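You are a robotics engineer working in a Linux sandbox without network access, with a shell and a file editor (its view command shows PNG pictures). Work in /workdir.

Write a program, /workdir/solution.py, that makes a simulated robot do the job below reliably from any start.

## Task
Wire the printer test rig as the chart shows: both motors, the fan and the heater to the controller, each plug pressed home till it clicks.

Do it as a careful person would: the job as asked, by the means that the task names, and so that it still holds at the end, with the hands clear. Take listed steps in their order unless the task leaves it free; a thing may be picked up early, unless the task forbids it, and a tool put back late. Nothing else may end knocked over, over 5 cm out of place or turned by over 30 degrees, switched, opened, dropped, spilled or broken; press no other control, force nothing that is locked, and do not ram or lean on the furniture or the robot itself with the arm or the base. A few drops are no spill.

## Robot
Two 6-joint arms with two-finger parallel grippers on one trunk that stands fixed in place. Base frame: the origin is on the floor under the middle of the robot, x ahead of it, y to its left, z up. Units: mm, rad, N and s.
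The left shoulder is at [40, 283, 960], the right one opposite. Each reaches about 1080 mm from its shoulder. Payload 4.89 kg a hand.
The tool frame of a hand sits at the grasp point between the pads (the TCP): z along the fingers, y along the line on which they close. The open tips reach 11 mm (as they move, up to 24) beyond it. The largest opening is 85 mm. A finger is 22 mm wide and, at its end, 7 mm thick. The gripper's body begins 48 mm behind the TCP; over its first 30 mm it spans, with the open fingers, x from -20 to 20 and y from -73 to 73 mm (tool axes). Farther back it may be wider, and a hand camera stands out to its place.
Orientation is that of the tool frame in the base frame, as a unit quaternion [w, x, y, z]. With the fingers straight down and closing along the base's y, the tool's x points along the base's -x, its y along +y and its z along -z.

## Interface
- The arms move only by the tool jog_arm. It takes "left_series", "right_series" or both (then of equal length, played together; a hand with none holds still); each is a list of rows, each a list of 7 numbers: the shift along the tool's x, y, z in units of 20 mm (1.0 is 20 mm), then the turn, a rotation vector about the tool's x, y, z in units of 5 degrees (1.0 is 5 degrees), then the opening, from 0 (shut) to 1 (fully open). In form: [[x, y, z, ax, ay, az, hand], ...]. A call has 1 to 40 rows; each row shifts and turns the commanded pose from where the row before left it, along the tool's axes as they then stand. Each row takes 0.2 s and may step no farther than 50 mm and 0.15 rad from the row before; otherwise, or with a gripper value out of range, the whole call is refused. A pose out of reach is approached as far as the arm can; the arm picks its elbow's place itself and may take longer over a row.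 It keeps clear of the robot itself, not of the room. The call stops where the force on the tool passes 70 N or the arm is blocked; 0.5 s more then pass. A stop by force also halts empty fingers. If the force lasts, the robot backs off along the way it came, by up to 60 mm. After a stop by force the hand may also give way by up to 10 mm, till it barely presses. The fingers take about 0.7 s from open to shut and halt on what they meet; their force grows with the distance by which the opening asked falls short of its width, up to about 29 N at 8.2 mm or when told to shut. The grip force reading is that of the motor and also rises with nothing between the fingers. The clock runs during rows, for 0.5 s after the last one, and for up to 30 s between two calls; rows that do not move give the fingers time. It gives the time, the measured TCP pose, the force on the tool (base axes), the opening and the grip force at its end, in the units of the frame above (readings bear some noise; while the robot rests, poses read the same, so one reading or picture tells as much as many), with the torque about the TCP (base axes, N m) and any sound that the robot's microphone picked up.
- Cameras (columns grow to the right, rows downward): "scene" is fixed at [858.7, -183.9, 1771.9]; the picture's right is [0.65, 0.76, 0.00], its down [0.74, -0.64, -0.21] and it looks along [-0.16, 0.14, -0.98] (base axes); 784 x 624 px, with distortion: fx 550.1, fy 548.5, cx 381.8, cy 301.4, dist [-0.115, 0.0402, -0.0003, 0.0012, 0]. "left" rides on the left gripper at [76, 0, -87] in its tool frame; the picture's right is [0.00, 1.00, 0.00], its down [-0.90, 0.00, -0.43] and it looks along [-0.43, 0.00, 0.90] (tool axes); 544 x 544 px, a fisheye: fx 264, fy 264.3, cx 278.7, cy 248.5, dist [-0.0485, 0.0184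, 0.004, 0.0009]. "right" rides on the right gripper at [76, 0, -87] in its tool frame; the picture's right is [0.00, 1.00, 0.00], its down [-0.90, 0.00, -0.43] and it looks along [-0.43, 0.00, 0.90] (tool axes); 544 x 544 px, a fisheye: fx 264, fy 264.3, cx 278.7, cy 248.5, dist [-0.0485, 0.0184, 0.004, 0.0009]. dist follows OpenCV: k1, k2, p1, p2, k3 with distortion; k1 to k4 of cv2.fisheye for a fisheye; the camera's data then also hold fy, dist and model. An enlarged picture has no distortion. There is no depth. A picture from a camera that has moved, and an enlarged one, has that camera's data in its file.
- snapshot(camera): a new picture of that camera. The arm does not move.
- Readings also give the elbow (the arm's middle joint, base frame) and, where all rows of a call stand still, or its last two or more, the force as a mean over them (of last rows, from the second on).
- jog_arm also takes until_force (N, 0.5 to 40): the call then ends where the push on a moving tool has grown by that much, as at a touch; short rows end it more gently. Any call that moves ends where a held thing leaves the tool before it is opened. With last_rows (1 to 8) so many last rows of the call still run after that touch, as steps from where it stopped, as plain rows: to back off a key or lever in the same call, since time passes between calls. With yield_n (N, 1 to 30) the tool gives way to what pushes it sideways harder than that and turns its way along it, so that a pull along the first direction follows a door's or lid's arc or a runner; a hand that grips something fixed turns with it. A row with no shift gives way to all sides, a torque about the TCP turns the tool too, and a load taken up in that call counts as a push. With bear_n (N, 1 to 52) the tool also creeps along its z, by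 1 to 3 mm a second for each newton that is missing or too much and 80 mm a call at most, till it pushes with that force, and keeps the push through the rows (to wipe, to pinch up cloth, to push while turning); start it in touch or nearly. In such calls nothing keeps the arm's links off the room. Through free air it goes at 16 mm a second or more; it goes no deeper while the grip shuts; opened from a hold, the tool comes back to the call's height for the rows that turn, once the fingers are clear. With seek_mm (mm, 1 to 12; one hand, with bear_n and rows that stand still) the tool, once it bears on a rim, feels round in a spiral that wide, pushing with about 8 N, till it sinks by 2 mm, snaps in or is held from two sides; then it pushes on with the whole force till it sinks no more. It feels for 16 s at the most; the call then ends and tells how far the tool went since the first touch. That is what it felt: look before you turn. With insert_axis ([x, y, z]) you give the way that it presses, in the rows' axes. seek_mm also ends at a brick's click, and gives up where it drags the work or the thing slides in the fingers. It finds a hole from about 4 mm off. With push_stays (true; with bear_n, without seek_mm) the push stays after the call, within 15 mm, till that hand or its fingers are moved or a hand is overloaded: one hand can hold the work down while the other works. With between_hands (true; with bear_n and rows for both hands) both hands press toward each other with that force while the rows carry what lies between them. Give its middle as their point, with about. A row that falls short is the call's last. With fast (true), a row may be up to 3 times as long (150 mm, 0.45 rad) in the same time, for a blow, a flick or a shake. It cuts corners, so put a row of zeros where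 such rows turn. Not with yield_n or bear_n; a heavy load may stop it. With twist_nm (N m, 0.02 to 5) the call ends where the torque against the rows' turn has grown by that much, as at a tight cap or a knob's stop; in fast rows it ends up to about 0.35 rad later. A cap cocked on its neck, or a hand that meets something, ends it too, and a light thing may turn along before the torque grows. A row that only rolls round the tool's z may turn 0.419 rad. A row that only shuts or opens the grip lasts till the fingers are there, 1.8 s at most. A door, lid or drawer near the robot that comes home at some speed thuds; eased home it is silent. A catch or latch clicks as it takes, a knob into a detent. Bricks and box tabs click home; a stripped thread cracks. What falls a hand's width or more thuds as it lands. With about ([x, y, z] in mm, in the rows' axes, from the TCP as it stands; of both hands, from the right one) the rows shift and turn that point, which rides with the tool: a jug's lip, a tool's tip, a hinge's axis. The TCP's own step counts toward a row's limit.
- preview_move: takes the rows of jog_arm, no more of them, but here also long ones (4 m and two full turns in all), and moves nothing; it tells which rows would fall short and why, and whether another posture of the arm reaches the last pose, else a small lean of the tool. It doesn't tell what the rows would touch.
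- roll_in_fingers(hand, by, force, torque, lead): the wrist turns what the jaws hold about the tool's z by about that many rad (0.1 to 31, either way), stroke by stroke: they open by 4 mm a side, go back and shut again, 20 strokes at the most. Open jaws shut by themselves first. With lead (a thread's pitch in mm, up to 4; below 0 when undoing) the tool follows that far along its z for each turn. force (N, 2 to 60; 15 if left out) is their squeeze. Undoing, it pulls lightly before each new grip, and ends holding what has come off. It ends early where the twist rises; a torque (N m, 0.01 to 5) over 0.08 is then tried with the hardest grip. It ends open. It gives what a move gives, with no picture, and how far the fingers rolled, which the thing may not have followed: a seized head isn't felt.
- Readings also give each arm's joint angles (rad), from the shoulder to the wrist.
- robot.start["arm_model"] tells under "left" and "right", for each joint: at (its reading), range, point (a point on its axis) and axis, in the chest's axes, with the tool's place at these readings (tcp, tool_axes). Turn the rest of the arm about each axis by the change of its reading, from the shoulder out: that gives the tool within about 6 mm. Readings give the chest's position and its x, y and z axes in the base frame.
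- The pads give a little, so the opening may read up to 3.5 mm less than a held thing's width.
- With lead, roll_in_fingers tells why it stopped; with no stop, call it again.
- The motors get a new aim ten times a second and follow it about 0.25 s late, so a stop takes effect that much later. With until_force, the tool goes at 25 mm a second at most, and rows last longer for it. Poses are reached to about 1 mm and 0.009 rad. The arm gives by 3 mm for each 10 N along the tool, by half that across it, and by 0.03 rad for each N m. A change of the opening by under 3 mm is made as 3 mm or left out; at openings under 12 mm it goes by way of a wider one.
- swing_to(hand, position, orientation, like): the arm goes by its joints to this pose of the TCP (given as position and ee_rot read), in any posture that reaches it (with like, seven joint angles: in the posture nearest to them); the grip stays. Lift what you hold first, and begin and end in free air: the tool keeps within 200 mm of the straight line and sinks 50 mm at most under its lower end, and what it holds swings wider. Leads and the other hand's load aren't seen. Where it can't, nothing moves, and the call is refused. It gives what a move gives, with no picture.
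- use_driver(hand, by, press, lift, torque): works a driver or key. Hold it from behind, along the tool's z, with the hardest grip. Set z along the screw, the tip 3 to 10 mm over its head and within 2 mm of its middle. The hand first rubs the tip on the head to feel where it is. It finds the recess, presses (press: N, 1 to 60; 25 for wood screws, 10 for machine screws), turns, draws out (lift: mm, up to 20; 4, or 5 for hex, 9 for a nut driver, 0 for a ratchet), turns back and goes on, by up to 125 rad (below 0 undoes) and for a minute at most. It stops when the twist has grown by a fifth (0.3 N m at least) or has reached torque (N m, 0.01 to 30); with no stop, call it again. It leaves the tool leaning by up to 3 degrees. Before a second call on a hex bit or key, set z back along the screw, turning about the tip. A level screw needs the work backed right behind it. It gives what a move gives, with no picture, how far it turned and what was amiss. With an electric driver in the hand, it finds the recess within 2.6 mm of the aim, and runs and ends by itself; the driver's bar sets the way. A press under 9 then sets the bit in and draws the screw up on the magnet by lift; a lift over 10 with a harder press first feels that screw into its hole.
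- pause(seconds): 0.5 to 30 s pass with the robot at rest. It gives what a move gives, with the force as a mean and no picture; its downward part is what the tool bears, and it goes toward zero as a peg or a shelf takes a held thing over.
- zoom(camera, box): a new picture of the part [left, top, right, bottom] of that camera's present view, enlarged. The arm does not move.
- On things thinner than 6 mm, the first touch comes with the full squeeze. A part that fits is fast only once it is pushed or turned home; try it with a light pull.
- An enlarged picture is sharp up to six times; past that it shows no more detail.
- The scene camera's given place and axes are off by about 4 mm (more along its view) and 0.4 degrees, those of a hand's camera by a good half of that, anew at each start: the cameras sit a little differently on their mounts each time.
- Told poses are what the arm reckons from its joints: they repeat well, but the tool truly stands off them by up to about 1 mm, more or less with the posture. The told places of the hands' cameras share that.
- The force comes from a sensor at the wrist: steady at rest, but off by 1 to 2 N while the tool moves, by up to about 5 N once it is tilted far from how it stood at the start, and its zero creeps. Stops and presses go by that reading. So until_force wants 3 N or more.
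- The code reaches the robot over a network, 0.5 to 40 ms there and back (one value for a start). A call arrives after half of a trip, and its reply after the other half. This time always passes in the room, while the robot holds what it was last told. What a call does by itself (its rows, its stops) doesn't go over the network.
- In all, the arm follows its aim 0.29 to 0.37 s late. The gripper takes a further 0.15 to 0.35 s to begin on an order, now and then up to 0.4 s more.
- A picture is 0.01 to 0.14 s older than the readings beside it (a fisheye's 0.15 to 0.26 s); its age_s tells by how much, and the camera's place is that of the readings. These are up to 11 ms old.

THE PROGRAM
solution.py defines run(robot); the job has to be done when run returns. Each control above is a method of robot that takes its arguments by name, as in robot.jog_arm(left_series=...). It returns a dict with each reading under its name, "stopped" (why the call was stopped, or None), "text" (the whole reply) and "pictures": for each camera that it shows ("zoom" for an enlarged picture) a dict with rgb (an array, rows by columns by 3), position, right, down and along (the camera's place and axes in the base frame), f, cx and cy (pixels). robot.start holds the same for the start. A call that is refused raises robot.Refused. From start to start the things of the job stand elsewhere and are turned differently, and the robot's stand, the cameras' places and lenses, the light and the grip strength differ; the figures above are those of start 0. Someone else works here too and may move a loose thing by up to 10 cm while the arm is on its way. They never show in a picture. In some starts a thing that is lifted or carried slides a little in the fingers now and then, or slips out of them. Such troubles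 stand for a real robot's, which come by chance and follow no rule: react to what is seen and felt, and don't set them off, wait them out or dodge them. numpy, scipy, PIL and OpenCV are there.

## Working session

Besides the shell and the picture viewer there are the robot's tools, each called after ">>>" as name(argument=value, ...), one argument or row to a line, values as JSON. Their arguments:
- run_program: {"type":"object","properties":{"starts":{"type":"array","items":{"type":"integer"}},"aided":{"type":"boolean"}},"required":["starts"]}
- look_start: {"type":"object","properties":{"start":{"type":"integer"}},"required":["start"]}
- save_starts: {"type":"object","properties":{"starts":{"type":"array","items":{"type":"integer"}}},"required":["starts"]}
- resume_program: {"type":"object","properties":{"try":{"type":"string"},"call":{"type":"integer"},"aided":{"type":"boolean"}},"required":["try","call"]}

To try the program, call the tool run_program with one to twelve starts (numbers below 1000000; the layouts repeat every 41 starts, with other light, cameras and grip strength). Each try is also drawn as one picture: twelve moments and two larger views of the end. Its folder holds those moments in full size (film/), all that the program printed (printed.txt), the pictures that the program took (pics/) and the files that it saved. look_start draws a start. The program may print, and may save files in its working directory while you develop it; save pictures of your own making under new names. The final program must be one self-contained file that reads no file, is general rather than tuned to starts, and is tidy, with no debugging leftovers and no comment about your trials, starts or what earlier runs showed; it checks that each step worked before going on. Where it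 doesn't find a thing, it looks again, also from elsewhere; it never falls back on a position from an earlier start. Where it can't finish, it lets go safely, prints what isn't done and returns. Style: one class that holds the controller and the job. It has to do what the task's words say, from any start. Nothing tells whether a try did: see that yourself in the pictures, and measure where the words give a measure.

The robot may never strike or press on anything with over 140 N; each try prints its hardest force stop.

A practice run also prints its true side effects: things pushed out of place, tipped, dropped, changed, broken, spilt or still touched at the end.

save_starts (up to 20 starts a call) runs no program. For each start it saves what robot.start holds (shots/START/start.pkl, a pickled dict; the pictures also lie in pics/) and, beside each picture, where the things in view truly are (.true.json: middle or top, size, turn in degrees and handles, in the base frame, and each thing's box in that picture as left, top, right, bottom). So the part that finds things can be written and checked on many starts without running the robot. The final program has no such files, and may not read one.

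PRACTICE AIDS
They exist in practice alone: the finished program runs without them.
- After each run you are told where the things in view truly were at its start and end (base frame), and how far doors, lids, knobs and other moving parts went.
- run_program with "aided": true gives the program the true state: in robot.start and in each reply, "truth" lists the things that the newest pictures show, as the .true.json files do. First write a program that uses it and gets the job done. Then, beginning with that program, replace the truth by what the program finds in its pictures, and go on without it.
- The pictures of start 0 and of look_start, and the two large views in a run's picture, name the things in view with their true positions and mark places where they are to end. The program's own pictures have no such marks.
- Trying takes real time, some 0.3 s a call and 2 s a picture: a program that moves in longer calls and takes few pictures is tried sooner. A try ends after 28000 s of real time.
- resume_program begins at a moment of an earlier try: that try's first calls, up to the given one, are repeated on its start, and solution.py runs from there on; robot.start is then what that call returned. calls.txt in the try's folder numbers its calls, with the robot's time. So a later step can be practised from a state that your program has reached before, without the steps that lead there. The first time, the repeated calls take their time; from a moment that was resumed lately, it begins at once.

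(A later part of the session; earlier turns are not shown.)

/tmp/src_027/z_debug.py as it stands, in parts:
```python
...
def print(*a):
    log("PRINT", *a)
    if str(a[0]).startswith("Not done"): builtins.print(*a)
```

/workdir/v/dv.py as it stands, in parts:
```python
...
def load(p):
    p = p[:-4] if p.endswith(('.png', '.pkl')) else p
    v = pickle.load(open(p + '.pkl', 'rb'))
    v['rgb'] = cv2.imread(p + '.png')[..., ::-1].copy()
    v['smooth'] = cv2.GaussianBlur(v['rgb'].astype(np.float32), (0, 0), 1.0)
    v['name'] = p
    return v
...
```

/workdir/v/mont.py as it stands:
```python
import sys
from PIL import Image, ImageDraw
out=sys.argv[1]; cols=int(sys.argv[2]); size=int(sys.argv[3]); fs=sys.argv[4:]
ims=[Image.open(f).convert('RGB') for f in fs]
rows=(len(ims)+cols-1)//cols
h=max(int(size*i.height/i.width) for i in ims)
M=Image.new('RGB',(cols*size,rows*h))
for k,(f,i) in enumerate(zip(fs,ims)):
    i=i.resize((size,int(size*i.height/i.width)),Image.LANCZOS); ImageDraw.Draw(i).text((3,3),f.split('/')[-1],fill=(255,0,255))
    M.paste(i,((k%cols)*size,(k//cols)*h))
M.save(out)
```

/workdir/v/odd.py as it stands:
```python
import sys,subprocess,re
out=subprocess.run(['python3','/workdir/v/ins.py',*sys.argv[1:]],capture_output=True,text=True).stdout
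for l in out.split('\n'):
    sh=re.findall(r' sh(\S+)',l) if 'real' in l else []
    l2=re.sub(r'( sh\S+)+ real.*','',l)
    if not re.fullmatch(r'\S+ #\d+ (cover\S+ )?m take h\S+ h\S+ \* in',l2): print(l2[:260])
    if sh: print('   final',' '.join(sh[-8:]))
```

>>> run_program(
  starts=[43,44,46,47,51,56,60,82,83,86,88,99],
  aided=true,
)

```text
start 43: the program ran to its end; ended at 1096 s after 680 calls; force stops 0; side effects: none; picture: runs/030_start43/film.png
truly, at the start (base frame, mm): red lead middle [366.0, -177.0, 743.0]; red plug middle [261.0, -136.0, 747.0], turned -32.0 degrees; red plug middle [285.0, -99.0, 747.0], turned -24.0 degrees; green lead middle [502.0, 1.0, 743.0]; green plug middle [405.0, -52.0, 747.0], turned 19.0 degrees; green plug middle [387.0, -12.0, 747.0], turned 46.0 degrees; blue lead middle [880.0, -94.0, 742.0]; blue plug middle [971.0, -157.0, 746.0], turned 147.0 degrees; blue plug middle [989.0, -119.0, 746.0], turned -44.0 degrees; yellow lead middle [885.0, -47.0, 744.0]; yellow plug middle [998.0, -32.0, 746.0], turned 22.0 degrees; yellow plug middle [978.0, 9.0, 746.0], turned 142.0 degrees; wiring chart middle [613.0, 334.0, 873.0], turned -1.0 degrees
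truly, at the end (base frame, mm): red lead middle [490.0, 74.0, 885.0]; red plug middle [570.0, 82.0, 791.0], turned 0.0 degrees; red plug middle [395.0, 82.0, 790.0], turned 0.0 degrees; green lead middle [551.0, 136.0, 812.0]; green plug middle [610.0, 82.0, 791.0], turned 180.0 degrees; green plug middle [480.0, 82.0, 791.0], turned 0.0 degrees; blue lead middle [706.0, 88.0, 788.0]; blue plug middle [649.0, 82.0, 793.0], turned -135.0 degrees; blue plug middle [780.0, 82.0, 792.0], turned -120.0 degrees; yellow lead middle [750.0, 82.0, 811.0]; yellow plug middle [690.0, 82.0, 792.0], turned -59.0 degrees; yellow plug middle [865.0, 81.0, 792.0], turned -76.0 degrees

start 44: the program ran to its end; ended at 635 s after 377 calls; force stops 0; side effects: none; picture: runs/030_start44/film.png
truly, at the start (base frame, mm): red lead middle [450.0, -98.0, 743.0]; red plug middle [357.0, -163.0, 747.0], turned 23.0 degrees; red plug middle [340.0, -122.0, 747.0], turned 32.0 degrees; green lead middle [339.0, 33.0, 743.0]; green plug middle [271.0, 71.0, 747.0], turned -22.0 degrees; green plug middle [267.0, 115.0, 747.0], turned 85.0 degrees; blue lead middle [794.0, -188.0, 742.0]; blue plug middle [905.0, -189.0, 746.0], turned 149.0 degrees; blue plug middle [897.0, -146.0, 746.0], turned -164.0 degrees; yellow lead middle [737.0, -68.0, 742.0]; yellow plug middle [848.0, -54.0, 746.0], turned -145.0 degrees; yellow plug middle [834.0, -12.0, 746.0], turned -167.0 degrees; wiring chart middle [710.0, 331.0, 873.0], turned -2.0 degrees
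truly, at the end (base frame, mm): red lead middle [507.0, 104.0, 812.0]; red plug middle [570.0, 82.0, 790.0], turned 1.0 degrees; red plug middle [395.0, 82.0, 790.0], turned 0.0 degrees; green lead middle [559.0, 125.0, 815.0]; green plug middle [610.0, 82.0, 791.0], turned 180.0 degrees; green plug middle [480.0, 82.0, 791.0], turned 0.0 degrees; blue lead middle [741.0, 56.0, 799.0]; blue plug middle [650.0, 82.0, 792.0], turned -150.0 degrees; blue plug middle [780.0, 82.0, 792.0], turned -95.0 degrees; yellow lead middle [778.0, 134.0, 856.0]; yellow plug middle [690.0, 81.0, 792.0], turned -178.0 degrees; yellow plug middle [865.0, 82.0, 792.0], turned -82.0 degrees

start 46: the program ran to its end; ended at 544 s after 338 calls; force stops 0; side effects: none; picture: runs/030_start46/film.png
truly, at the start (base frame, mm): red lead middle [427.0, -252.0, 743.0]; red plug middle [316.0, -230.0, 747.0], turned -23.0 degrees; red plug middle [333.0, -189.0, 747.0], turned -14.0 degrees; green lead middle [375.0, -96.0, 743.0]; green plug middle [262.0, -96.0, 747.0], turned -18.0 degrees; green plug middle [271.0, -53.0, 747.0], turned -1.0 degrees; blue lead middle [719.0, -212.0, 742.0]; blue plug middle [823.0, -252.0, 746.0], turned 128.0 degrees; blue plug middle [831.0, -208.0, 746.0], turned 175.0 degrees; yellow lead middle [809.0, -101.0, 742.0]; yellow plug middle [908.0, -149.0, 746.0], turned -176.0 degrees; yellow plug middle [921.0, -107.0, 746.0], turned 154.0 degrees; wiring chart middle [632.0, 242.0, 873.0], turned -2.0 degrees
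truly, at the end (base frame, mm): red lead middle [491.0, -12.0, 885.0]; red plug middle [570.0, -18.0, 790.0], turned -1.0 degrees; red plug middle [395.0, -18.0, 790.0], turned 1.0 degrees; green lead middle [575.0, 29.0, 815.0]; green plug middle [610.0, -18.0, 790.0], turned -1.0 degrees; green plug middle [480.0, -18.0, 791.0], turned 0.0 degrees; blue lead middle [710.0, 44.0, 828.0]; blue plug middle [650.0, -19.0, 792.0], turned -149.0 degrees; blue plug middle [780.0, -18.0, 792.0], turned -90.0 degrees; yellow lead middle [760.0, -16.0, 804.0]; yellow plug middle [690.0, -18.0, 792.0], turned -149.0 degrees; yellow plug middle [865.0, -19.0, 792.0], turned -89.0 degrees

start 47: the program ran to its end; ended at 760 s after 494 calls; force stops 0; side effects: none; picture: runs/030_start47/film.png
truly, at the start (base frame, mm): red lead middle [583.0, -127.0, 743.0]; red plug middle [484.0, -180.0, 747.0], turned 16.0 degrees; red plug middle [471.0, -138.0, 747.0], turned 25.0 degrees; green lead middle [455.0, 21.0, 743.0]; green plug middle [364.0, -3.0, 747.0], turned 13.0 degrees; green plug middle [342.0, 35.0, 747.0], turned 70.0 degrees; blue lead middle [810.0, -175.0, 742.0]; blue plug middle [920.0, -194.0, 746.0], turned 139.0 degrees; blue plug middle [919.0, -150.0, 746.0], turned -174.0 degrees; yellow lead middle [791.0, -97.0, 742.0]; yellow plug middle [895.0, -58.0, 746.0], turned -132.0 degrees; yellow plug middle [872.0, -21.0, 746.0], turned -154.0 degrees; wiring chart middle [717.0, 328.0, 873.0], turned 1.0 degrees
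truly, at the end (base frame, mm): red lead middle [563.0, 69.0, 803.0]; red plug middle [620.0, 82.0, 790.0], turned 0.0 degrees; red plug middle [445.0, 82.0, 791.0], turned 0.0 degrees; green lead middle [619.0, 52.0, 793.0]; green plug middle [660.0, 82.0, 790.0], turned 0.0 degrees; green plug middle [530.0, 82.0, 790.0], turned 0.0 degrees; blue lead middle [758.0, 141.0, 824.0]; blue plug middle [700.0, 81.0, 792.0], turned -150.0 degrees; blue plug middle [830.0, 82.0, 792.0], turned -86.0 degrees; yellow lead middle [851.0, 60.0, 797.0]; yellow plug middle [740.0, 82.0, 792.0], turned 150.0 degrees; yellow plug middle [915.0, 82.0, 792.0], turned -101.0 degrees

start 51: the program ran to its end; ended at 605 s after 376 calls; force stops 0; side effects: none; picture: runs/030_start51/film.png
truly, at the start (base frame, mm): red lead middle [478.0, -34.0, 743.0]; red plug middle [369.0, -63.0, 747.0], turned 3.0 degrees; red plug middle [366.0, -19.0, 747.0], turned 12.0 degrees; green lead middle [591.0, 97.0, 743.0]; green plug middle [503.0, 33.0, 747.0], turned 28.0 degrees; green plug middle [479.0, 70.0, 747.0], turned 68.0 degrees; blue lead middle [843.0, 2.0, 742.0]; blue plug middle [943.0, -47.0, 746.0], turned 124.0 degrees; blue plug middle [954.0, -4.0, 746.0], turned 171.0 degrees; yellow lead middle [923.0, 110.0, 743.0]; yellow plug middle [1007.0, 126.0, 746.0], turned -13.0 degrees; yellow plug middle [1014.0, 169.0, 746.0], turned -102.0 degrees; wiring chart middle [773.0, 440.0, 873.0], turned -6.0 degrees
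truly, at the end (base frame, mm): red lead middle [541.0, 192.0, 885.0]; red plug middle [620.0, 182.0, 790.0], turned 1.0 degrees; red plug middle [445.0, 182.0, 790.0], turned 1.0 degrees; green lead middle [605.0, 237.0, 815.0]; green plug middle [660.0, 182.0, 790.0], turned 180.0 degrees; green plug middle [530.0, 182.0, 791.0], turned 0.0 degrees; blue lead middle [759.0, 241.0, 818.0]; blue plug middle [700.0, 182.0, 792.0], turned -150.0 degrees; blue plug middle [830.0, 182.0, 792.0], turned -89.0 degrees; yellow lead middle [832.0, 175.0, 815.0]; yellow plug middle [740.0, 181.0, 792.0], turned 100.0 degrees; yellow plug middle [915.0, 181.0, 792.0], turned 35.0 degrees

start 56: the program ran to its end; ended at 623 s after 375 calls; force stops 0; side effects: none; picture: runs/030_start56/film.png
truly, at the start (base frame, mm): red lead middle [359.0, -1.0, 743.0]; red plug middle [249.0, -27.0, 747.0], turned 5.0 degrees; red plug middle [248.0, 17.0, 747.0], turned 9.0 degrees; green lead middle [343.0, 32.0, 746.0]; green plug middle [272.0, 62.0, 747.0], turned 128.0 degrees; green plug middle [264.0, 105.0, 747.0], turned 101.0 degrees; blue lead middle [787.0, -201.0, 742.0]; blue plug middle [896.0, -179.0, 746.0], turned -86.0 degrees; blue plug middle [879.0, -138.0, 746.0], turned -99.0 degrees; yellow lead middle [846.0, -58.0, 742.0]; yellow plug middle [956.0, -72.0, 746.0], turned -160.0 degrees; yellow plug middle [953.0, -28.0, 746.0], turned 179.0 degrees; wiring chart middle [678.0, 341.0, 873.0], turned -3.0 degrees
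truly, at the end (base frame, mm): red lead middle [500.0, 83.0, 807.0]; red plug middle [570.0, 81.0, 791.0], turned 180.0 degrees; red plug middle [395.0, 82.0, 790.0], turned 0.0 degrees; green lead middle [563.0, 124.0, 815.0]; green plug middle [610.0, 82.0, 791.0], turned 179.0 degrees; green plug middle [480.0, 82.0, 791.0], turned 1.0 degrees; blue lead middle [745.0, 54.0, 799.0]; blue plug middle [651.0, 81.0, 793.0], turned 178.0 degrees; blue plug middle [780.0, 81.0, 792.0], turned -90.0 degrees; yellow lead middle [775.0, 139.0, 835.0]; yellow plug middle [690.0, 81.0, 792.0], turned -152.0 degrees; yellow plug middle [865.0, 81.0, 792.0], turned -89.0 degrees

start 60: the program ran to its end; ended at 601 s after 366 calls; force stops 0; side effects: none; picture: runs/030_start60/film.png
truly, at the start (base frame, mm): red lead middle [554.0, -115.0, 743.0]; red plug middle [443.0, -139.0, 747.0], turned 1.0 degrees; red plug middle [443.0, -95.0, 747.0], turned 10.0 degrees; green lead middle [391.0, 21.0, 743.0]; green plug middle [296.0, -4.0, 747.0], turned 12.0 degrees; green plug middle [276.0, 35.0, 747.0], turned 101.0 degrees; blue lead middle [781.0, -176.0, 742.0]; blue plug middle [889.0, -148.0, 746.0], turned 164.0 degrees; blue plug middle [869.0, -108.0, 746.0], turned -149.0 degrees; yellow lead middle [854.0, 11.0, 742.0]; yellow plug middle [962.0, -11.0, 746.0], turned 163.0 degrees; yellow plug middle [963.0, 33.0, 746.0], turned -145.0 degrees; wiring chart middle [664.0, 337.0, 873.0], turned 2.0 degrees
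truly, at the end (base frame, mm): red lead middle [525.0, 82.0, 816.0]; red plug middle [569.0, 82.0, 791.0], turned 0.0 degrees; red plug middle [395.0, 82.0, 791.0], turned 0.0 degrees; green lead middle [584.0, 72.0, 811.0]; green plug middle [610.0, 82.0, 791.0], turned -1.0 degrees; green plug middle [480.0, 82.0, 791.0], turned 1.0 degrees; blue lead middle [742.0, 80.0, 827.0]; blue plug middle [650.0, 81.0, 792.0], turned -121.0 degrees; blue plug middle [779.0, 82.0, 793.0], turned -59.0 degrees; yellow lead middle [761.0, 88.0, 800.0]; yellow plug middle [865.0, 82.0, 792.0], turned -89.0 degrees; yellow plug middle [690.0, 82.0, 792.0], turned -33.0 degrees

start 82: the program ran to its end; ended at 658 s after 406 calls; force stops 0; side effects: none; picture: runs/030_start82/film.png
truly, at the start (base frame, mm): red lead middle [513.0, -173.0, 743.0]; red plug middle [400.0, -163.0, 747.0], turned -17.0 degrees; red plug middle [413.0, -121.0, 747.0], turned -8.0 degrees; green lead middle [443.0, -4.0, 743.0]; green plug middle [344.0, -58.0, 747.0], turned 16.0 degrees; green plug middle [330.0, -16.0, 747.0], turned -179.0 degrees; blue lead middle [909.0, -168.0, 742.0]; blue plug middle [1019.0, -149.0, 746.0], turned 159.0 degrees; blue plug middle [1003.0, -108.0, 746.0], turned -154.0 degrees; yellow lead middle [920.0, -49.0, 742.0]; yellow plug middle [1027.0, -19.0, 746.0], turned -137.0 degrees; yellow plug middle [1007.0, 20.0, 746.0], turned -159.0 degrees; wiring chart middle [617.0, 342.0, 873.0], turned 4.0 degrees
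truly, at the end (base frame, mm): red lead middle [541.0, 93.0, 884.0]; red plug middle [620.0, 82.0, 790.0], turned 0.0 degrees; red plug middle [445.0, 82.0, 791.0], turned 1.0 degrees; green lead middle [605.0, 134.0, 816.0]; green plug middle [660.0, 81.0, 791.0], turned -179.0 degrees; green plug middle [530.0, 82.0, 790.0], turned 0.0 degrees; blue lead middle [772.0, 53.0, 794.0]; blue plug middle [700.0, 81.0, 792.0], turned -90.0 degrees; blue plug middle [830.0, 81.0, 792.0], turned -92.0 degrees; yellow lead middle [797.0, 64.0, 826.0]; yellow plug middle [740.0, 81.0, 792.0], turned 153.0 degrees; yellow plug middle [915.0, 81.0, 794.0], turned -103.0 degrees

start 83: the program ran to its end; ended at 546 s after 340 calls; force stops 0; side effects: none; picture: runs/030_start83/film.png
truly, at the start (base frame, mm): red lead middle [461.0, -212.0, 743.0]; red plug middle [371.0, -269.0, 747.0], turned 26.0 degrees; red plug middle [347.0, -232.0, 747.0], turned 73.0 degrees; green lead middle [576.0, -179.0, 743.0]; green plug middle [469.0, -142.0, 747.0], turned -39.0 degrees; green plug middle [492.0, -104.0, 747.0], turned -20.0 degrees; blue lead middle [850.0, -268.0, 742.0]; blue plug middle [961.0, -274.0, 746.0], turned 146.0 degrees; blue plug middle [955.0, -230.0, 746.0], turned -167.0 degrees; yellow lead middle [836.0, -109.0, 742.0]; yellow plug middle [933.0, -163.0, 746.0], turned 178.0 degrees; yellow plug middle [946.0, -122.0, 746.0], turned 156.0 degrees; wiring chart middle [709.0, 233.0, 873.0], turned 2.0 degrees
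truly, at the end (base frame, mm): red lead middle [562.0, 7.0, 854.0]; red plug middle [620.0, -18.0, 790.0], turned 1.0 degrees; red plug middle [445.0, -18.0, 790.0], turned 0.0 degrees; green lead middle [603.0, 29.0, 873.0]; green plug middle [660.0, -18.0, 790.0], turned 0.0 degrees; green plug middle [530.0, -18.0, 791.0], turned 0.0 degrees; blue lead middle [787.0, -43.0, 797.0]; blue plug middle [700.0, -18.0, 792.0], turned -150.0 degrees; blue plug middle [830.0, -19.0, 792.0], turned -94.0 degrees; yellow lead middle [832.0, -23.0, 816.0]; yellow plug middle [740.0, -18.0, 792.0], turned -150.0 degrees; yellow plug middle [915.0, -19.0, 792.0], turned -86.0 degrees

start 86: the program ran to its end; ended at 603 s after 369 calls; force stops 0; side effects: none; picture: runs/030_start86/film.png
truly, at the start (base frame, mm): red lead middle [494.0, -182.0, 743.0]; red plug middle [381.0, -176.0, 747.0], turned -15.0 degrees; red plug middle [392.0, -134.0, 747.0], turned -5.0 degrees; green lead middle [373.0, -85.0, 743.0]; green plug middle [264.0, -52.0, 747.0], turned -36.0 degrees; green plug middle [286.0, -14.0, 747.0], turned -21.0 degrees; blue lead middle [852.0, -114.0, 742.0]; blue plug middle [950.0, -168.0, 746.0], turned 121.0 degrees; blue plug middle [963.0, -126.0, 746.0], turned 168.0 degrees; yellow lead middle [761.0, -38.0, 742.0]; yellow plug middle [867.0, -74.0, 746.0], turned -171.0 degrees; yellow plug middle [872.0, -30.0, 746.0], turned 167.0 degrees; wiring chart middle [631.0, 336.0, 873.0], turned 3.0 degrees
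truly, at the end (base frame, mm): red lead middle [504.0, 110.0, 832.0]; red plug middle [570.0, 82.0, 790.0], turned 1.0 degrees; red plug middle [395.0, 82.0, 790.0], turned 0.0 degrees; green lead middle [566.0, 137.0, 847.0]; green plug middle [610.0, 82.0, 790.0], turned 0.0 degrees; green plug middle [480.0, 82.0, 790.0], turned 0.0 degrees; blue lead middle [700.0, 142.0, 826.0]; blue plug middle [650.0, 82.0, 792.0], turned -90.0 degrees; blue plug middle [780.0, 82.0, 792.0], turned -89.0 degrees; yellow lead middle [770.0, 100.0, 810.0]; yellow plug middle [690.0, 82.0, 792.0], turned -150.0 degrees; yellow plug middle [865.0, 81.0, 792.0], turned -89.0 degrees

start 88: the program ran to its end; ended at 683 s after 417 calls; force stops 0; side effects: none; picture: runs/030_start88/film.png
truly, at the start (base frame, mm): red lead middle [583.0, -127.0, 743.0]; red plug middle [484.0, -180.0, 747.0], turned 16.0 degrees; red plug middle [471.0, -138.0, 747.0], turned 25.0 degrees; green lead middle [455.0, 21.0, 743.0]; green plug middle [364.0, -3.0, 747.0], turned 13.0 degrees; green plug middle [342.0, 35.0, 747.0], turned 70.0 degrees; blue lead middle [810.0, -175.0, 742.0]; blue plug middle [920.0, -194.0, 746.0], turned 139.0 degrees; blue plug middle [919.0, -150.0, 746.0], turned -174.0 degrees; yellow lead middle [791.0, -97.0, 742.0]; yellow plug middle [895.0, -58.0, 746.0], turned -132.0 degrees; yellow plug middle [872.0, -21.0, 746.0], turned -154.0 degrees; wiring chart middle [717.0, 328.0, 873.0], turned 1.0 degrees
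truly, at the end (base frame, mm): red lead middle [575.0, 82.0, 816.0]; red plug middle [620.0, 82.0, 791.0], turned 0.0 degrees; red plug middle [445.0, 82.0, 791.0], turned 0.0 degrees; green lead middle [637.0, 75.0, 813.0]; green plug middle [660.0, 82.0, 791.0], turned 1.0 degrees; green plug middle [530.0, 82.0, 791.0], turned 0.0 degrees; blue lead middle [756.0, 140.0, 821.0]; blue plug middle [700.0, 81.0, 793.0], turned -133.0 degrees; blue plug middle [830.0, 81.0, 792.0], turned -86.0 degrees; yellow lead middle [852.0, 60.0, 797.0]; yellow plug middle [740.0, 81.0, 792.0], turned 151.0 degrees; yellow plug middle [915.0, 81.0, 792.0], turned -102.0 degrees

start 99: the program ran to its end; ended at 633 s after 389 calls; force stops 0; side effects: none; picture: runs/030_start99/film.png
truly, at the start (base frame, mm): red lead middle [425.0, -105.0, 743.0]; red plug middle [316.0, -128.0, 747.0], turned 2.0 degrees; red plug middle [313.0, -84.0, 747.0], turned 20.0 degrees; green lead middle [543.0, -68.0, 743.0]; green plug middle [430.0, -70.0, 747.0], turned -18.0 degrees; green plug middle [438.0, -27.0, 747.0], turned 0.0 degrees; blue lead middle [877.0, -133.0, 742.0]; blue plug middle [989.0, -125.0, 746.0], turned 153.0 degrees; blue plug middle [977.0, -83.0, 746.0], turned -160.0 degrees; yellow lead middle [846.0, 18.0, 742.0]; yellow plug middle [934.0, -22.0, 746.0], turned 74.0 degrees; yellow plug middle [960.0, 13.0, 746.0], turned -156.0 degrees; wiring chart middle [568.0, 345.0, 873.0], turned 5.0 degrees
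truly, at the end (base frame, mm): red lead middle [506.0, 109.0, 834.0]; red plug middle [570.0, 82.0, 791.0], turned 0.0 degrees; red plug middle [395.0, 82.0, 791.0], turned 0.0 degrees; green lead middle [560.0, 126.0, 871.0]; green plug middle [610.0, 82.0, 791.0], turned 0.0 degrees; green plug middle [480.0, 82.0, 791.0], turned 0.0 degrees; blue lead middle [738.0, 60.0, 801.0]; blue plug middle [650.0, 82.0, 792.0], turned -147.0 degrees; blue plug middle [780.0, 82.0, 792.0], turned -95.0 degrees; yellow lead middle [765.0, 137.0, 831.0]; yellow plug middle [690.0, 82.0, 792.0], turned -149.0 degrees; yellow plug middle [865.0, 82.0, 792.0], turned -87.0 degrees
```

```bash
cd /workdir && cp -r src backup/src_030 && python3 v/odd.py runs/030_* | cut -c1-260 | head -120
```

```text
== runs/030_start43
heater,con #283 cover96@053 m take h057:.61 h058:.64 * in POP !'something lies under the plug') LAY_DOWN#319
heater,con #322 cover25@059 m RELOCATE#343 !'the fingers missed the cord')
heater,con #358 cover26@069 m m RELOCATE#382 !"the arm was stopped: stopped in row 2 (right hand): the force on the tool changed
heater,con #399 cover14@080 m m RELOCATE#423 !'the fingers missed the cord')
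heater,con #438 cover15@091 m RELOCATE#459 !'the plug lay awkwardly and was moved')
heater,con #479 cover52@101 m take !"something is in the fingers' way") sh-0.4 sh-0.1 sh-0.3 sh-0.4 sh0.45 sh1.68 sh0.37
fan,dev #519 sh2.21 PRESS_FROM_BEHIND#525 in sh0.30
heater,con #546 cover57@116 RELOCATE#552 !"the arm was stopped: stopped in row 27 (right hand): the force on the tool change
heater,con #569 cover55@121 m take h125:.52 h126:.63 * in sh-0.3 sh-0.2 sh-0.2 sh-0.1 sh0.63 sh0.02 sh0.09 sh2.09
heater,dev #628 sh2.24 PRESS_FROM_BEHIND#634 in
   final -0.3 -0.3 -0.3 -0.2 0.76 0.62 0.05 0.15
== runs/030_start44
Y,con #65 m RELOCATE#74 !'the plug lay awkwardly and was moved')
   final -0.1 0.15 0.05 -0.0 0.43 0.46 0.77 0.32
== runs/030_start46
   final -0.2 -0.0 -0.0 -0.0 0.40 0.64 0.45 0.27
== runs/030_start47
heater,con #283 m RELOCATE#292 !'the cord of an awkward plug cannot be reached')
heater,con #303 m RELOCATE#312 !'the cord of an awkward plug cannot be reached')
heater,con #323 m RELOCATE#332 !'the cord of an awkward plug cannot be reached')
heater,con #343 m RELOCATE#352 !'the cord of an awkward plug cannot be reached')
heater,con #363 m RELOCATE#372 !'the cord of an awkward plug cannot be reached')
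heater,con #383 m RELOCATE#392 !'the plug lay awkwardly and was moved') sh-0.3 sh-0.0 sh-0.1 sh-0.2 sh0.15 sh0.28 sh0.56
   final -0.3 0.08 0.04 -0.0 0.25 0.38 0.33 0.17
== runs/030_start51
heater,dev #246 m m RELOCATE#258 !'the plug lay awkwardly and was moved')
   final -0.0 0.39 0.16 0.24 0.23 0.52 0.33 0.46
== runs/030_start56
Y,dev #29 m take h015:.65 h016:.69 twT * in
Y,con #69 m RELOCATE#78 !'the plug lay awkwardly and was moved')
   final -0.5 -0.7 -0.5 -0.4 0.23 0.21 0.34 0.37
== runs/030_start60
heater,con #282 m RELOCATE#291 !'the fingers missed the cord')
   final 0.21 0.28 -0.1 0.38 0.87 1.03 0.89 0.52
== runs/030_start82
Y,con #65 m take h021:.51x h022:.51x twT twT * in
fan,con #215 m RELOCATE#224 !'the plug lay awkwardly and was moved')
heater,con #315 m RELOCATE#324 !'the plug lay awkwardly and was moved')
   final -0.0 0.34 -0.0 0.20 0.83 0.46 0.83 1.23
== runs/030_start83
   final -0.3 0.02 -0.1 0.06 0.82 0.35 0.48 0.32
== runs/030_start86
fan,con #208 m RELOCATE#217 !'the plug lay awkwardly and was moved')
   final -0.3 0.10 -0.1 -0.0 0.36 -0.1 0.36 0.11
== runs/030_start88
Y,con #65 m take h021:.62 h022:.64 !'the hand has no room at the socket') LAY_DOWN#89
X,dev #131 m take !'the plug slipped out')
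heater,con #328 m RELOCATE#337 !'the plug lay awkwardly and was moved')
   final 0.08 -0.0 -0.1 -0.2 0.40 0.33 0.18 0.20
== runs/030_start99
heater,con #280 cover54@053 m take h057:.59 h058:.64 * in sh0.36 sh0.83 sh0.81 sh0.65 sh1.57 sh1.03 sh1.13 sh1.00
fan,con #339 sh1.49 PRESS_FROM_BEHIND#345 in
   final 0.65 1.10 0.70 0.86 1.24 0.88 1.20 0.91
```

```bash
cd /workdir && cat v/dv.py; ls runs/030_start82; python3 - <<'E'
import pickle,glob,os
for run in ('030_start82','030_start43','030_start99'):
    print(run)
    last={}
    for f in sorted(glob.glob(f'runs/{run}/d/*.truth')):
        tr=pickle.load(open(f,'rb'))
        s=[]
        for t in tr:
            if 'plug' in t['name'] and 785<t['centre'][2]<800 and ('yellow' in t['name'] or 'blue' in t['name']):
                s.append(f"{t['name'][0]}{t['centre'][0]:.0f}:{t['centre'][2]}")
        if s and 'standing' in f: print(os.path.basename(f),*s)
E
```

```text
import sys, pickle, glob, numpy as np, cv2
sys.path.insert(0, '/workdir')
from core import *
np.set_printoptions(precision=1, suppress=True, linewidth=200)
def load(p):
    p = p[:-4] if p.endswith(('.png', '.pkl')) else p
    v = pickle.load(open(p + '.pkl', 'rb'))
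    v['rgb'] = cv2.imread(p + '.png')[..., ::-1].copy()
    v['smooth'] = cv2.GaussianBlur(v['rgb'].astype(np.float32), (0, 0), 1.0)
    v['name'] = p
    return v
def fmt(v): return f"P{v[:3,3]}z{(v[:3,2]*100).round().astype(int)}x{(v[:3,0]*100).round().astype(int)}"
calls.txt
d
film
film.png
log.txt
pics
printed.txt
solution.py
030_start82
v071_standing_height.truth b700:792.0 b830:792.0 y740:792.0 y915:794.0
v072_standing_height.truth b700:792.0 b830:792.0 y740:792.0 y915:794.0
v073_standing_height.truth b700:792.0 b830:792.0 y740:792.0 y915:794.0
v074_standing_height.truth b700:792.0 b830:792.0 y740:792.0 y915:794.0
v075_standing_height.truth b700:792.0 b830:792.0 y740:792.0 y915:794.0
v076_standing_height.truth b700:792.0 b830:792.0 y740:792.0 y915:794.0
v077_standing_height.truth b700:792.0 b830:792.0 y740:792.0 y915:794.0
v078_standing_height.truth b700:792.0 b830:792.0 y740:792.0 y915:794.0
030_start43
v060_standing_height.truth b650:793.0 b780:792.0 y683:787.0 y865:792.0
v061_standing_height.truth b650:793.0 b780:792.0 y683:787.0 y865:792.0
v062_standing_height.truth b650:793.0 b780:792.0 y683:787.0 y865:792.0
v070_standing_height.truth b649:793.0 b780:792.0 y683:787.0 y865:792.0
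v071_standing_height.truth b649:793.0 b780:792.0 y683:787.0 y865:792.0
v072_standing_height.truth b649:793.0 b780:792.0 y683:787.0 y865:792.0
v081_standing_height.truth b649:793.0 b780:794.0 y683:787.0 y865:792.0
v082_standing_height.truth b649:793.0 b780:794.0 y683:787.0 y865:792.0
v083_standing_height.truth b649:793.0 b780:794.0 y683:787.0 y865:792.0
v092_standing_height.truth b649:793.0 b780:794.0 y683:787.0 y865:792.0
v093_standing_height.truth b649:793.0 b780:794.0 y683:787.0 y865:792.0
v094_standing_height.truth b649:793.0 b780:794.0 y683:787.0 y865:792.0
v106_standing_height.truth b649:793.0 b780:794.0 y865:792.0
v107_standing_height.truth b649:793.0 b780:794.0 y865:792.0
v108_standing_height.truth b649:793.0 b780:794.0 y865:792.0
v109_standing_height.truth b649:793.0 b780:794.0 y865:792.0
v110_standing_height.truth b649:793.0 b780:794.0 y865:792.0
v111_standing_height.truth b649:793.0 b780:794.0 y865:792.0
v112_standing_height.truth b649:793.0 b780:794.0 y865:792.0
v114_standing_height.truth b649:793.0 b780:794.0 y865:792.0
v115_standing_height.truth b649:793.0 b781:792.0 y865:792.0
v127_standing_height.truth b649:793.0 b781:792.0 y690:792.0 y865:795.0
v128_standing_height.truth b649:793.0 b781:792.0 y690:792.0 y865:795.0
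v129_standing_height.truth b649:793.0 b781:792.0 y690:792.0 y865:795.0
v130_standing_height.truth b649:793.0 b781:792.0 y690:792.0 y865:795.0
v131_standing_height.truth b649:793.0 b781:792.0 y690:792.0 y865:795.0
v132_standing_height.truth b649:793.0 b781:792.0 y690:792.0 y865:795.0
v133_standing_height.truth b649:793.0 b781:792.0 y690:792.0 y865:795.0
v134_standing_height.truth b649:793.0 b781:792.0 y690:792.0 y865:795.0
v136_standing_height.truth b649:793.0 b781:792.0 y690:792.0 y865:795.0
v137_standing_height.truth b649:793.0 b780:792.0 y690:792.0 y865:792.0
v138_standing_height.truth b649:793.0 b780:792.0 y690:792.0 y865:792.0
v139_standing_height.truth b649:793.0 b780:792.0 y690:792.0 y865:792.0
v140_standing_height.truth b649:793.0 b780:792.0 y690:792.0 y865:792.0
v141_standing_height.truth b649:793.0 b780:792.0 y690:792.0 y865:792.0
v142_standing_height.truth b649:793.0 b780:792.0 y690:792.0 y865:792.0
v143_standing_height.truth b649:793.0 b780:792.0 y690:792.0 y865:792.0
v144_standing_height.truth b649:793.0 b780:792.0 y690:792.0 y865:792.0
v145_standing_height.truth b649:793.0 b780:792.0 y690:792.0 y865:792.0
030_start99
v059_standing_height.truth b650:792.0 b780:792.0 y690:792.0 y865:792.0
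v060_standing_height.truth b650:792.0 b780:792.0 y690:792.0 y865:792.0
v061_standing_height.truth b650:792.0 b780:792.0 y690:792.0 y865:792.0
v062_standing_height.truth b650:792.0 b780:792.0 y690:792.0 y865:792.0
v063_standing_height.truth b650:792.0 b780:792.0 y690:792.0 y865:792.0
v064_standing_height.truth b650:792.0 b780:792.0 y690:792.0 y865:792.0
v065_standing_height.truth b650:792.0 b780:792.0 y690:792.0 y865:792.0
v066_standing_height.truth b650:792.0 b780:792.0 y690:792.0 y865:792.0
v068_standing_height.truth b650:792.0 b780:792.0 y690:792.0 y865:792.0
v069_standing_height.truth b650:792.0 b780:792.0 y690:792.0 y865:792.0
v070_standing_height.truth b650:792.0 b780:792.0 y690:792.0 y865:792.0
v071_standing_height.truth b650:792.0 b780:792.0 y690:792.0 y865:792.0
v072_standing_height.truth b650:792.0 b780:792.0 y690:792.0 y865:792.0
v073_standing_height.truth b650:792.0 b780:792.0 y690:792.0 y865:792.0
v074_standing_height.truth b650:792.0 b780:792.0 y690:792.0 y865:792.0
v075_standing_height.truth b650:792.0 b780:792.0 y690:792.0 y865:792.0
v076_standing_height.truth b650:792.0 b780:792.0 y690:792.0 y865:792.0
v077_standing_height.truth b650:792.0 b780:792.0 y690:792.0 y865:792.0
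```

```bash
cd /workdir && grep -n "connect \[heater,device\]" runs/030_start82/log.txt; awk '/> connect \[heater,device\]/{f=1} f{print}' runs/030_start82/log.txt | cut -c1-200 | sed -n 1,75p
```

```text
403:> connect [heater,device] #279
> connect [heater,device] #279
> cords_on [heater,device] #279
    280 t453.8 P[868.7  72.6 927.1]z[ 28  31 -91]x[  6 -95 -30] F [-1.3 -0.2 -0.5] w 25.6 0.1 
    pic v053_cords_on
< cords_on 0 0
> fetch [heater,device] #282
    283 t456.6 P[838.6 -43.7 996.6]z[ 16   8 -98]x[   0 -100   -8] F [-0.2 -0.3 -1.5] w 25.6 0.0 
    pic v054_fetch
> measure heater P[1017.    23.7  747.1]z[89 46  0]x[  0   0 100] #285
    286 t465.5 P[926.9 -21.5 851.2]z[ 34  14 -93]x[82 43 37] F [ 0.1 -0.6 -1. ] w 25.6 0.1 
    pic v055_measure
< fit_plug [P[1017.1   24.8  746.2]z[89 46  0]x[  0   0 100],0.97]
< measure [{..},P[1017.1   24.8  746.2]z[89 46  0]x[  0   0 100]]
< finger_room [37.00,38.00]
< plan_grasp [P[990.   10.9 764.5]z[ 73  37 -57]x[51 26 82],P[ 2.6  0.  35.4]z[57  0 82]x[ 82   0 -57],21.00]
> take heater P[1017.1   24.8  746.2]z[89 46  0]x[  0   0 100] [P[990.   10.9 764.5]z[ 73  37 -57]x[51 26 82],P[ 2.6  0.  35.4]z[57  0 82]x[ 82   0 -57],21.00] #288
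    289 t468.7 P[989.8  11.  795.1]z[ 73  37 -57]x[51 25 82] F [-1.4  0.6 -0.9] w 20.4 0.0 
    pic v056_take
      truth in tool yellow plug [-29.   -0.   43.5] -148.0 90 [1007.0, 20.0, 746.0]
< fit_plug [P[1017.4   25.   746.2]z[89 46  0]x[  0   0 100],0.90]
    292 t471.4 P[990.   10.9 770.4]z[ 73  38 -58]x[51 27 82] F [-1.1  0.1 -1. ] w 20.4 0.0 {'until_force': 6}
    293 t472.6 P[990.4  11.1 764.6]z[ 73  37 -58]x[51 26 82] F [-1.3  0.1 -1. ] w 20.4 0.1 {'until_force': 4}
    294 t474.6 P[990.3  11.1 764.7]z[ 73  37 -58]x[51 26 82] F [-1.4 -0.1 -0.6] w 14.1 29.2 
    295 t476.3 P[990.2  11.1 834.4]z[ 73  37 -58]x[51 26 82] F [-0.9  0.2 -2. ] w 14.1 28.4 
> check_hold #295
    pic v057_check_hold
      truth in tool yellow plug [-4.3 -0.4 26.3] -81.0 90 [1007.0, 20.0, 816.0]
< fit_held [P[1018.2   25.1  815.4]z[89 46  0]x[  0   0 100],0.00,0.57]
> insert [heater,device] #297
> way_in [heater,device] #297
< way_in [[0. 0. 0.]]
    298 t487.3 P[911.5 -28.1 881. ]z[  9  57 -82]x[-15 -80 -58] F [-0.6  0.2  0.5] w 14.1 28.5 
    299 t489.3 P[912.3  62.  881.2]z[  9  58 -81]x[-15 -80 -58] F [-0.7 -0.1  0.2] w 14.1 28.9 
    300 t490.8 P[912.4  61.9 829.6]z[  9  57 -82]x[-15 -81 -57] F [-0.7  0.2  0.6] w 14.1 28.8 
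> check_hold #300
    pic v058_check_hold
      truth in tool yellow plug [-5.3 -0.6 26.3] -102.0 1 [916.0, 81.0, 811.0]
< fit_held [P[914.9  80.8 798. ]z[  -2   -1 -100]x[-17 -99   1],0.00,0.63]
    303 t495.3 P[911.6  62.3 822.4]z[ 10  57 -81]x[-14 -80 -58] F [-0.5  0.4  0.2] w 14.1 28.8 
> press 811.42 20 #303
    304 t496.5 P[911.3  62.1 819.4]z[ 11  57 -81]x[-14 -80 -58] F [-0.6  0.3  1.4] w 14.1 28.6 
    305 t497.6 P[911.4  62.  818.6]z[ 10  57 -81]x[-14 -80 -58] F [-0.9  0.9  2.7] w 14.1 29.0 
    306 t498.6 P[911.3  62.2 817.6]z[ 10  58 -81]x[-14 -80 -59] F [-0.8  0.6  4.7] w 14.1 28.8 
    307 t499.6 P[911.3  61.9 816.4]z[ 10  58 -81]x[-13 -80 -59] F [-1.6  0.1  7. ] w 14.1 29.1 
    308 t500.7 P[911.3  61.9 816. ]z[ 11  58 -81]x[-13 -80 -59] F [-1.7 -0.1  8.1] w 14.1 28.9 
    309 t501.7 P[911.2  62.  815.3]z[ 10  58 -81]x[-13 -80 -59] F [-2.8 -0.3 10.9] w 14.1 28.9 
    310 t502.8 P[911.2  61.8 814.6]z[ 11  58 -81]x[-13 -80 -59] F [-3.7 -0.8 13.8] w 14.1 28.8 
    311 t503.8 P[911.2  62.1 810.4]z[ 11  58 -81]x[-13 -80 -59] F [ 0.9  1.4 11.3] w 14.1 28.5  heard: snap
    312 t504.9 P[911.2  62.3 810.6]z[ 11  58 -81]x[-13 -80 -59] F [3.3 1.5 1.9] w 14.1 28.6 
< press True
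> let_go [heater,device] #312
    313 t506.7 P[910.2  62.2 809.4]z[ 10  57 -81]x[-14 -80 -58] F [ 0.  -0.2  0.7] w 25.6 0.0 
    314 t508.1 P[905.8  35.8 845.6]z[ 10  57 -81]x[-14 -80 -58] F [-0.3  0.1  0.2] w 25.6 0.0 
    315 t514.2 P[905.5  36.8 975.1]z[ 10  57 -81]x[-14 -80 -58] F [ 0.   0.8 -0.2] w 25.6 0.0 {'until_force': 4}
> connect [heater,controller] #315
> cords_on [heater,controller] #315
    316 t516.2 P[738.7 100.1 933.1]z[  0  14 -99]x[  0 -99 -14] F [ 0.1 -0.1  0. ] w 25.6 0.1 
    pic v059_cords_on
< cords_on 0 0
> fetch [heater,controller] #318
    319 t519.2 P[838.7 -43.7 996.9]z[ 16   7 -99]x[   0 -100   -7] F [-0.3  0.3 -0.4] w 25.6 0.1 
    pic v060_fetch
> measure heater P[1087.4   -0.5  747.1]z[100  -4   0]x[  0   0 100] #321
    322 t523.8 P[975.2 -30.3 835.8]z[ 48  26 -84]x[88 -9 47] F [-0.9 -0.2 -1.1] w 25.6 0.0 
    pic v061_measure
< fit_plug [P[1088.4    0.1  746.2]z[100  -9   0]x[  0   0 100],1.00]
< measure [{..},P[1088.4    0.1  746.2]z[100  -9   0]x[  0   0 100]]
< finger_room [45.00,45.00]
> relocate [heater,controller] P[1087.4   -0.5  747.1]z[100  -4   0]x[  0   0 100] #324
> plan_relocation [heater,controller] P[1087.4   -0.5  747.1]z[100  -4   0]x[  0   0 100] #324
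    325 t528.2 P[955.9 -29.9 949.2]z[ 31  27 -91]x[  6 -96 -27] F [-0.3  0.2 -0.4] w 25.6 0.1 
    pic v062_plan_relocation
    328 t531.5 P[974.8 -85.3 938.1]z[ 29  50 -82]x[-41 -71 -58] F [-0.3  0.7 -0.7] w 25.6 0.1 
    pic v063_plan_relocation
    331 t535.2 P[924.3   2.6 938.6]z[ 58   0 -82]x[-82   0 -58] F [-0.5 -0.5 -1.5] w 25.6 0.0 
```

```bash
cd /workdir && R=runs/030_start43; python3 v/mont.py /tmp/m.png 4 400 $R/d/v053*.png $R/d/v057*.png $R/d/v058*.png $R/d/v059*.png $R/d/v063*.png $R/d/v065*.png $R/d/v069*.png $R/d/v080*.png $R/d/v091*.png $R/d/v101*.png $R/d/v116*.png $R/d/v121*.png; awk '/> connect \[heater,controller\]/{f=1} f{print}' $R/log.txt | cut -c1-190 | sed -n 22,75p
```

```text
    297 t479.5 P[961.  -20.7 765.9]z[ 70 -32 -64]x[ 59 -26  77] F [ 0.2 -0.2 -1.4] w 21.2 0.1 {'until_force': 4}
    298 t481.4 P[961.  -20.7 765.9]z[ 70 -32 -64]x[ 59 -26  77] F [ 0.5 -0.5 -1. ] w 13.9 38.4 
    299 t483.1 P[961.3 -20.6 836.1]z[ 70 -32 -64]x[ 59 -26  77] F [-0.1 -1.  -1.3] w 13.9 38.8 
> check_hold #299
    pic v057_check_hold
      truth in tool yellow plug [-3.5 -0.2 26.8] -113.0 90 [978.0, -28.0, 816.0]
< fit_held [P[988.7 -33.2 815.5]z[ 92 -39   0]x[  1   1 100],0.00,0.61]
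> insert [heater,controller] #301
> way_in [heater,controller] #301
< way_in [[13.   7.5 -0. ],[-10.4  -6.    0. ],[0. 0. 0.]]
    302 t491.6 P[703.3 -21.6 881.2]z[ -2  64 -77]x[  0 -77 -64] F [0.6 0.5 0.1] w 13.9 38.5 
    303 t493.5 P[702.6  69.  880.5]z[ -1  64 -77]x[ -1 -77 -64] F [0.1 0.4 0.6] w 13.9 39.3 
    304 t495.0 P[703.1  68.8 829. ]z[ -1  64 -77]x[ -1 -77 -64] F [0.3 1.1 0.3] w 13.9 38.9 
> check_hold #304
    pic v058_check_hold
      truth in tool yellow plug [-3.3 -0.2 26. ] -151.0 0 [703.0, 88.0, 811.0]
< fit_held [P[703.1  88.9 798.7]z[   0    0 -100]x[   0 -100    0],0.00,0.64]
    307 t501.6 P[690.3  61.9 822.8]z[ -2  64 -77]x[ -1 -77 -64] F [0.1 0.7 0.8] w 13.9 39.1 
> press 810.83 20 #307
    308 t502.9 P[690.2  61.9 819.7]z[ -2  64 -76]x[ -1 -76 -64] F [-1.   1.8  2. ] w 13.9 38.9 
    309 t504.0 P[690.3  61.8 818.8]z[ -2  65 -76]x[ -1 -76 -65] F [-2.   2.9  3.8] w 13.9 38.8 
    310 t505.1 P[690.2  61.8 817.4]z[ -1  65 -76]x[ -1 -76 -65] F [-1.1  1.3  5.4] w 13.9 38.6 
    311 t506.1 P[690.2  61.7 816.9]z[ -2  65 -76]x[ -1 -76 -65] F [-1.8  1.3  8.3] w 13.9 38.4 
    312 t507.2 P[690.2  61.9 815.4]z[ -2  65 -76]x[ -1 -76 -65] F [-2.2  1.  10.5] w 13.9 38.6 
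    313 t508.3 P[690.1  61.9 815. ]z[ -1  65 -76]x[ -1 -76 -65] F [-1.3 -0.4 12.3] w 13.9 38.4 
    314 t509.4 P[690.   61.6 814.1]z[ -1  65 -76]x[ -1 -76 -65] F [-1.5 -1.  15.9] w 13.9 38.3 
    315 t510.5 P[690.1  61.6 811.7]z[ -1  65 -76]x[ -1 -76 -65] F [-1.7 -0.5 17.7] w 13.9 38.5 
    316 t511.6 P[690.1  61.7 811.4]z[ -1  66 -75]x[ -1 -75 -66] F [-0.1  1.9 20.6] w 13.9 38.9  heard: snap
    317 t513.0 P[690.1  62.4 813.1]z[ -1  65 -76]x[ -1 -76 -65] F [3.2 2.  6.1] w 13.9 38.9 
< press True
    318 t514.5 P[689.3  61.7 821.2]z[ -1  64 -77]x[ -1 -77 -64] F [0.5 1.3 0. ] w 13.9 38.7  heard: pop
! insert Setback('something lies under the plug')
! connect Setback('something lies under the plug')
PRINT heater controller: something lies under the plug
> recover [heater,controller] #318
    319 t516.2 P[689.2  61.8 861.2]z[ -1  64 -77]x[ -1 -77 -64] F [0.5 0.9 0.1] w 13.9 38.1 
> lay_down [heater,controller] #319
! lay_down Setback('a pose is out of reach')
PRINT Putting down: a pose is out of reach
    320 t519.0 P[690.2  62.5 819.6]z[ -1  64 -77]x[ -1 -77 -64] F [0.1 1.1 1.6] w 13.9 38.9 {'until_force': 4} stopped in row 6 (right hand): the force on the tool changed by as much as was 
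    321 t520.9 P[690.3  62.5 819.6]z[ -1  64 -77]x[ -1 -77 -64] F [0.5 1.  0.6] w 26.4 0.0 
    322 t522.4 P[689.9  62.5 888.7]z[ -1  64 -77]x[ -1 -77 -64] F [0.8 1.3 0.6] w 26.4 0.1 
> connect [heater,controller] #322
> cords_on [heater,controller] #322
    323 t524.1 P[690.2 100.5 935.1]z[  0  15 -99]x[  0 -99 -15] F [ 0.8 -0.1 -0.1] w 26.4 0.0 
    pic v059_cords_on
< cords_on 25 206
> standing_height [heater,controller] #325
    326 t527.1 P[689.3  12.5 922.7]z[  0  70 -71]x[  0 -71 -70] F [1.4 1.2 0.1] w 26.4 0.0 
    pic v060_standing_height
< fit_plug [P[689.8  81.8 780.7]z[   0    0 -100]x[100   0   0],0.00]
    329 t530.6 P[644.3  27.4 921.9]z[ 45  54 -71]x[-46 -54 -70] F [0.5 0.5 0.6] w 26.4 0.1 
    pic v061_standing_height
< fit_plug [P[689.8  81.8 780.7]z[   0    0 -100]x[100   0   0],0.00]
```

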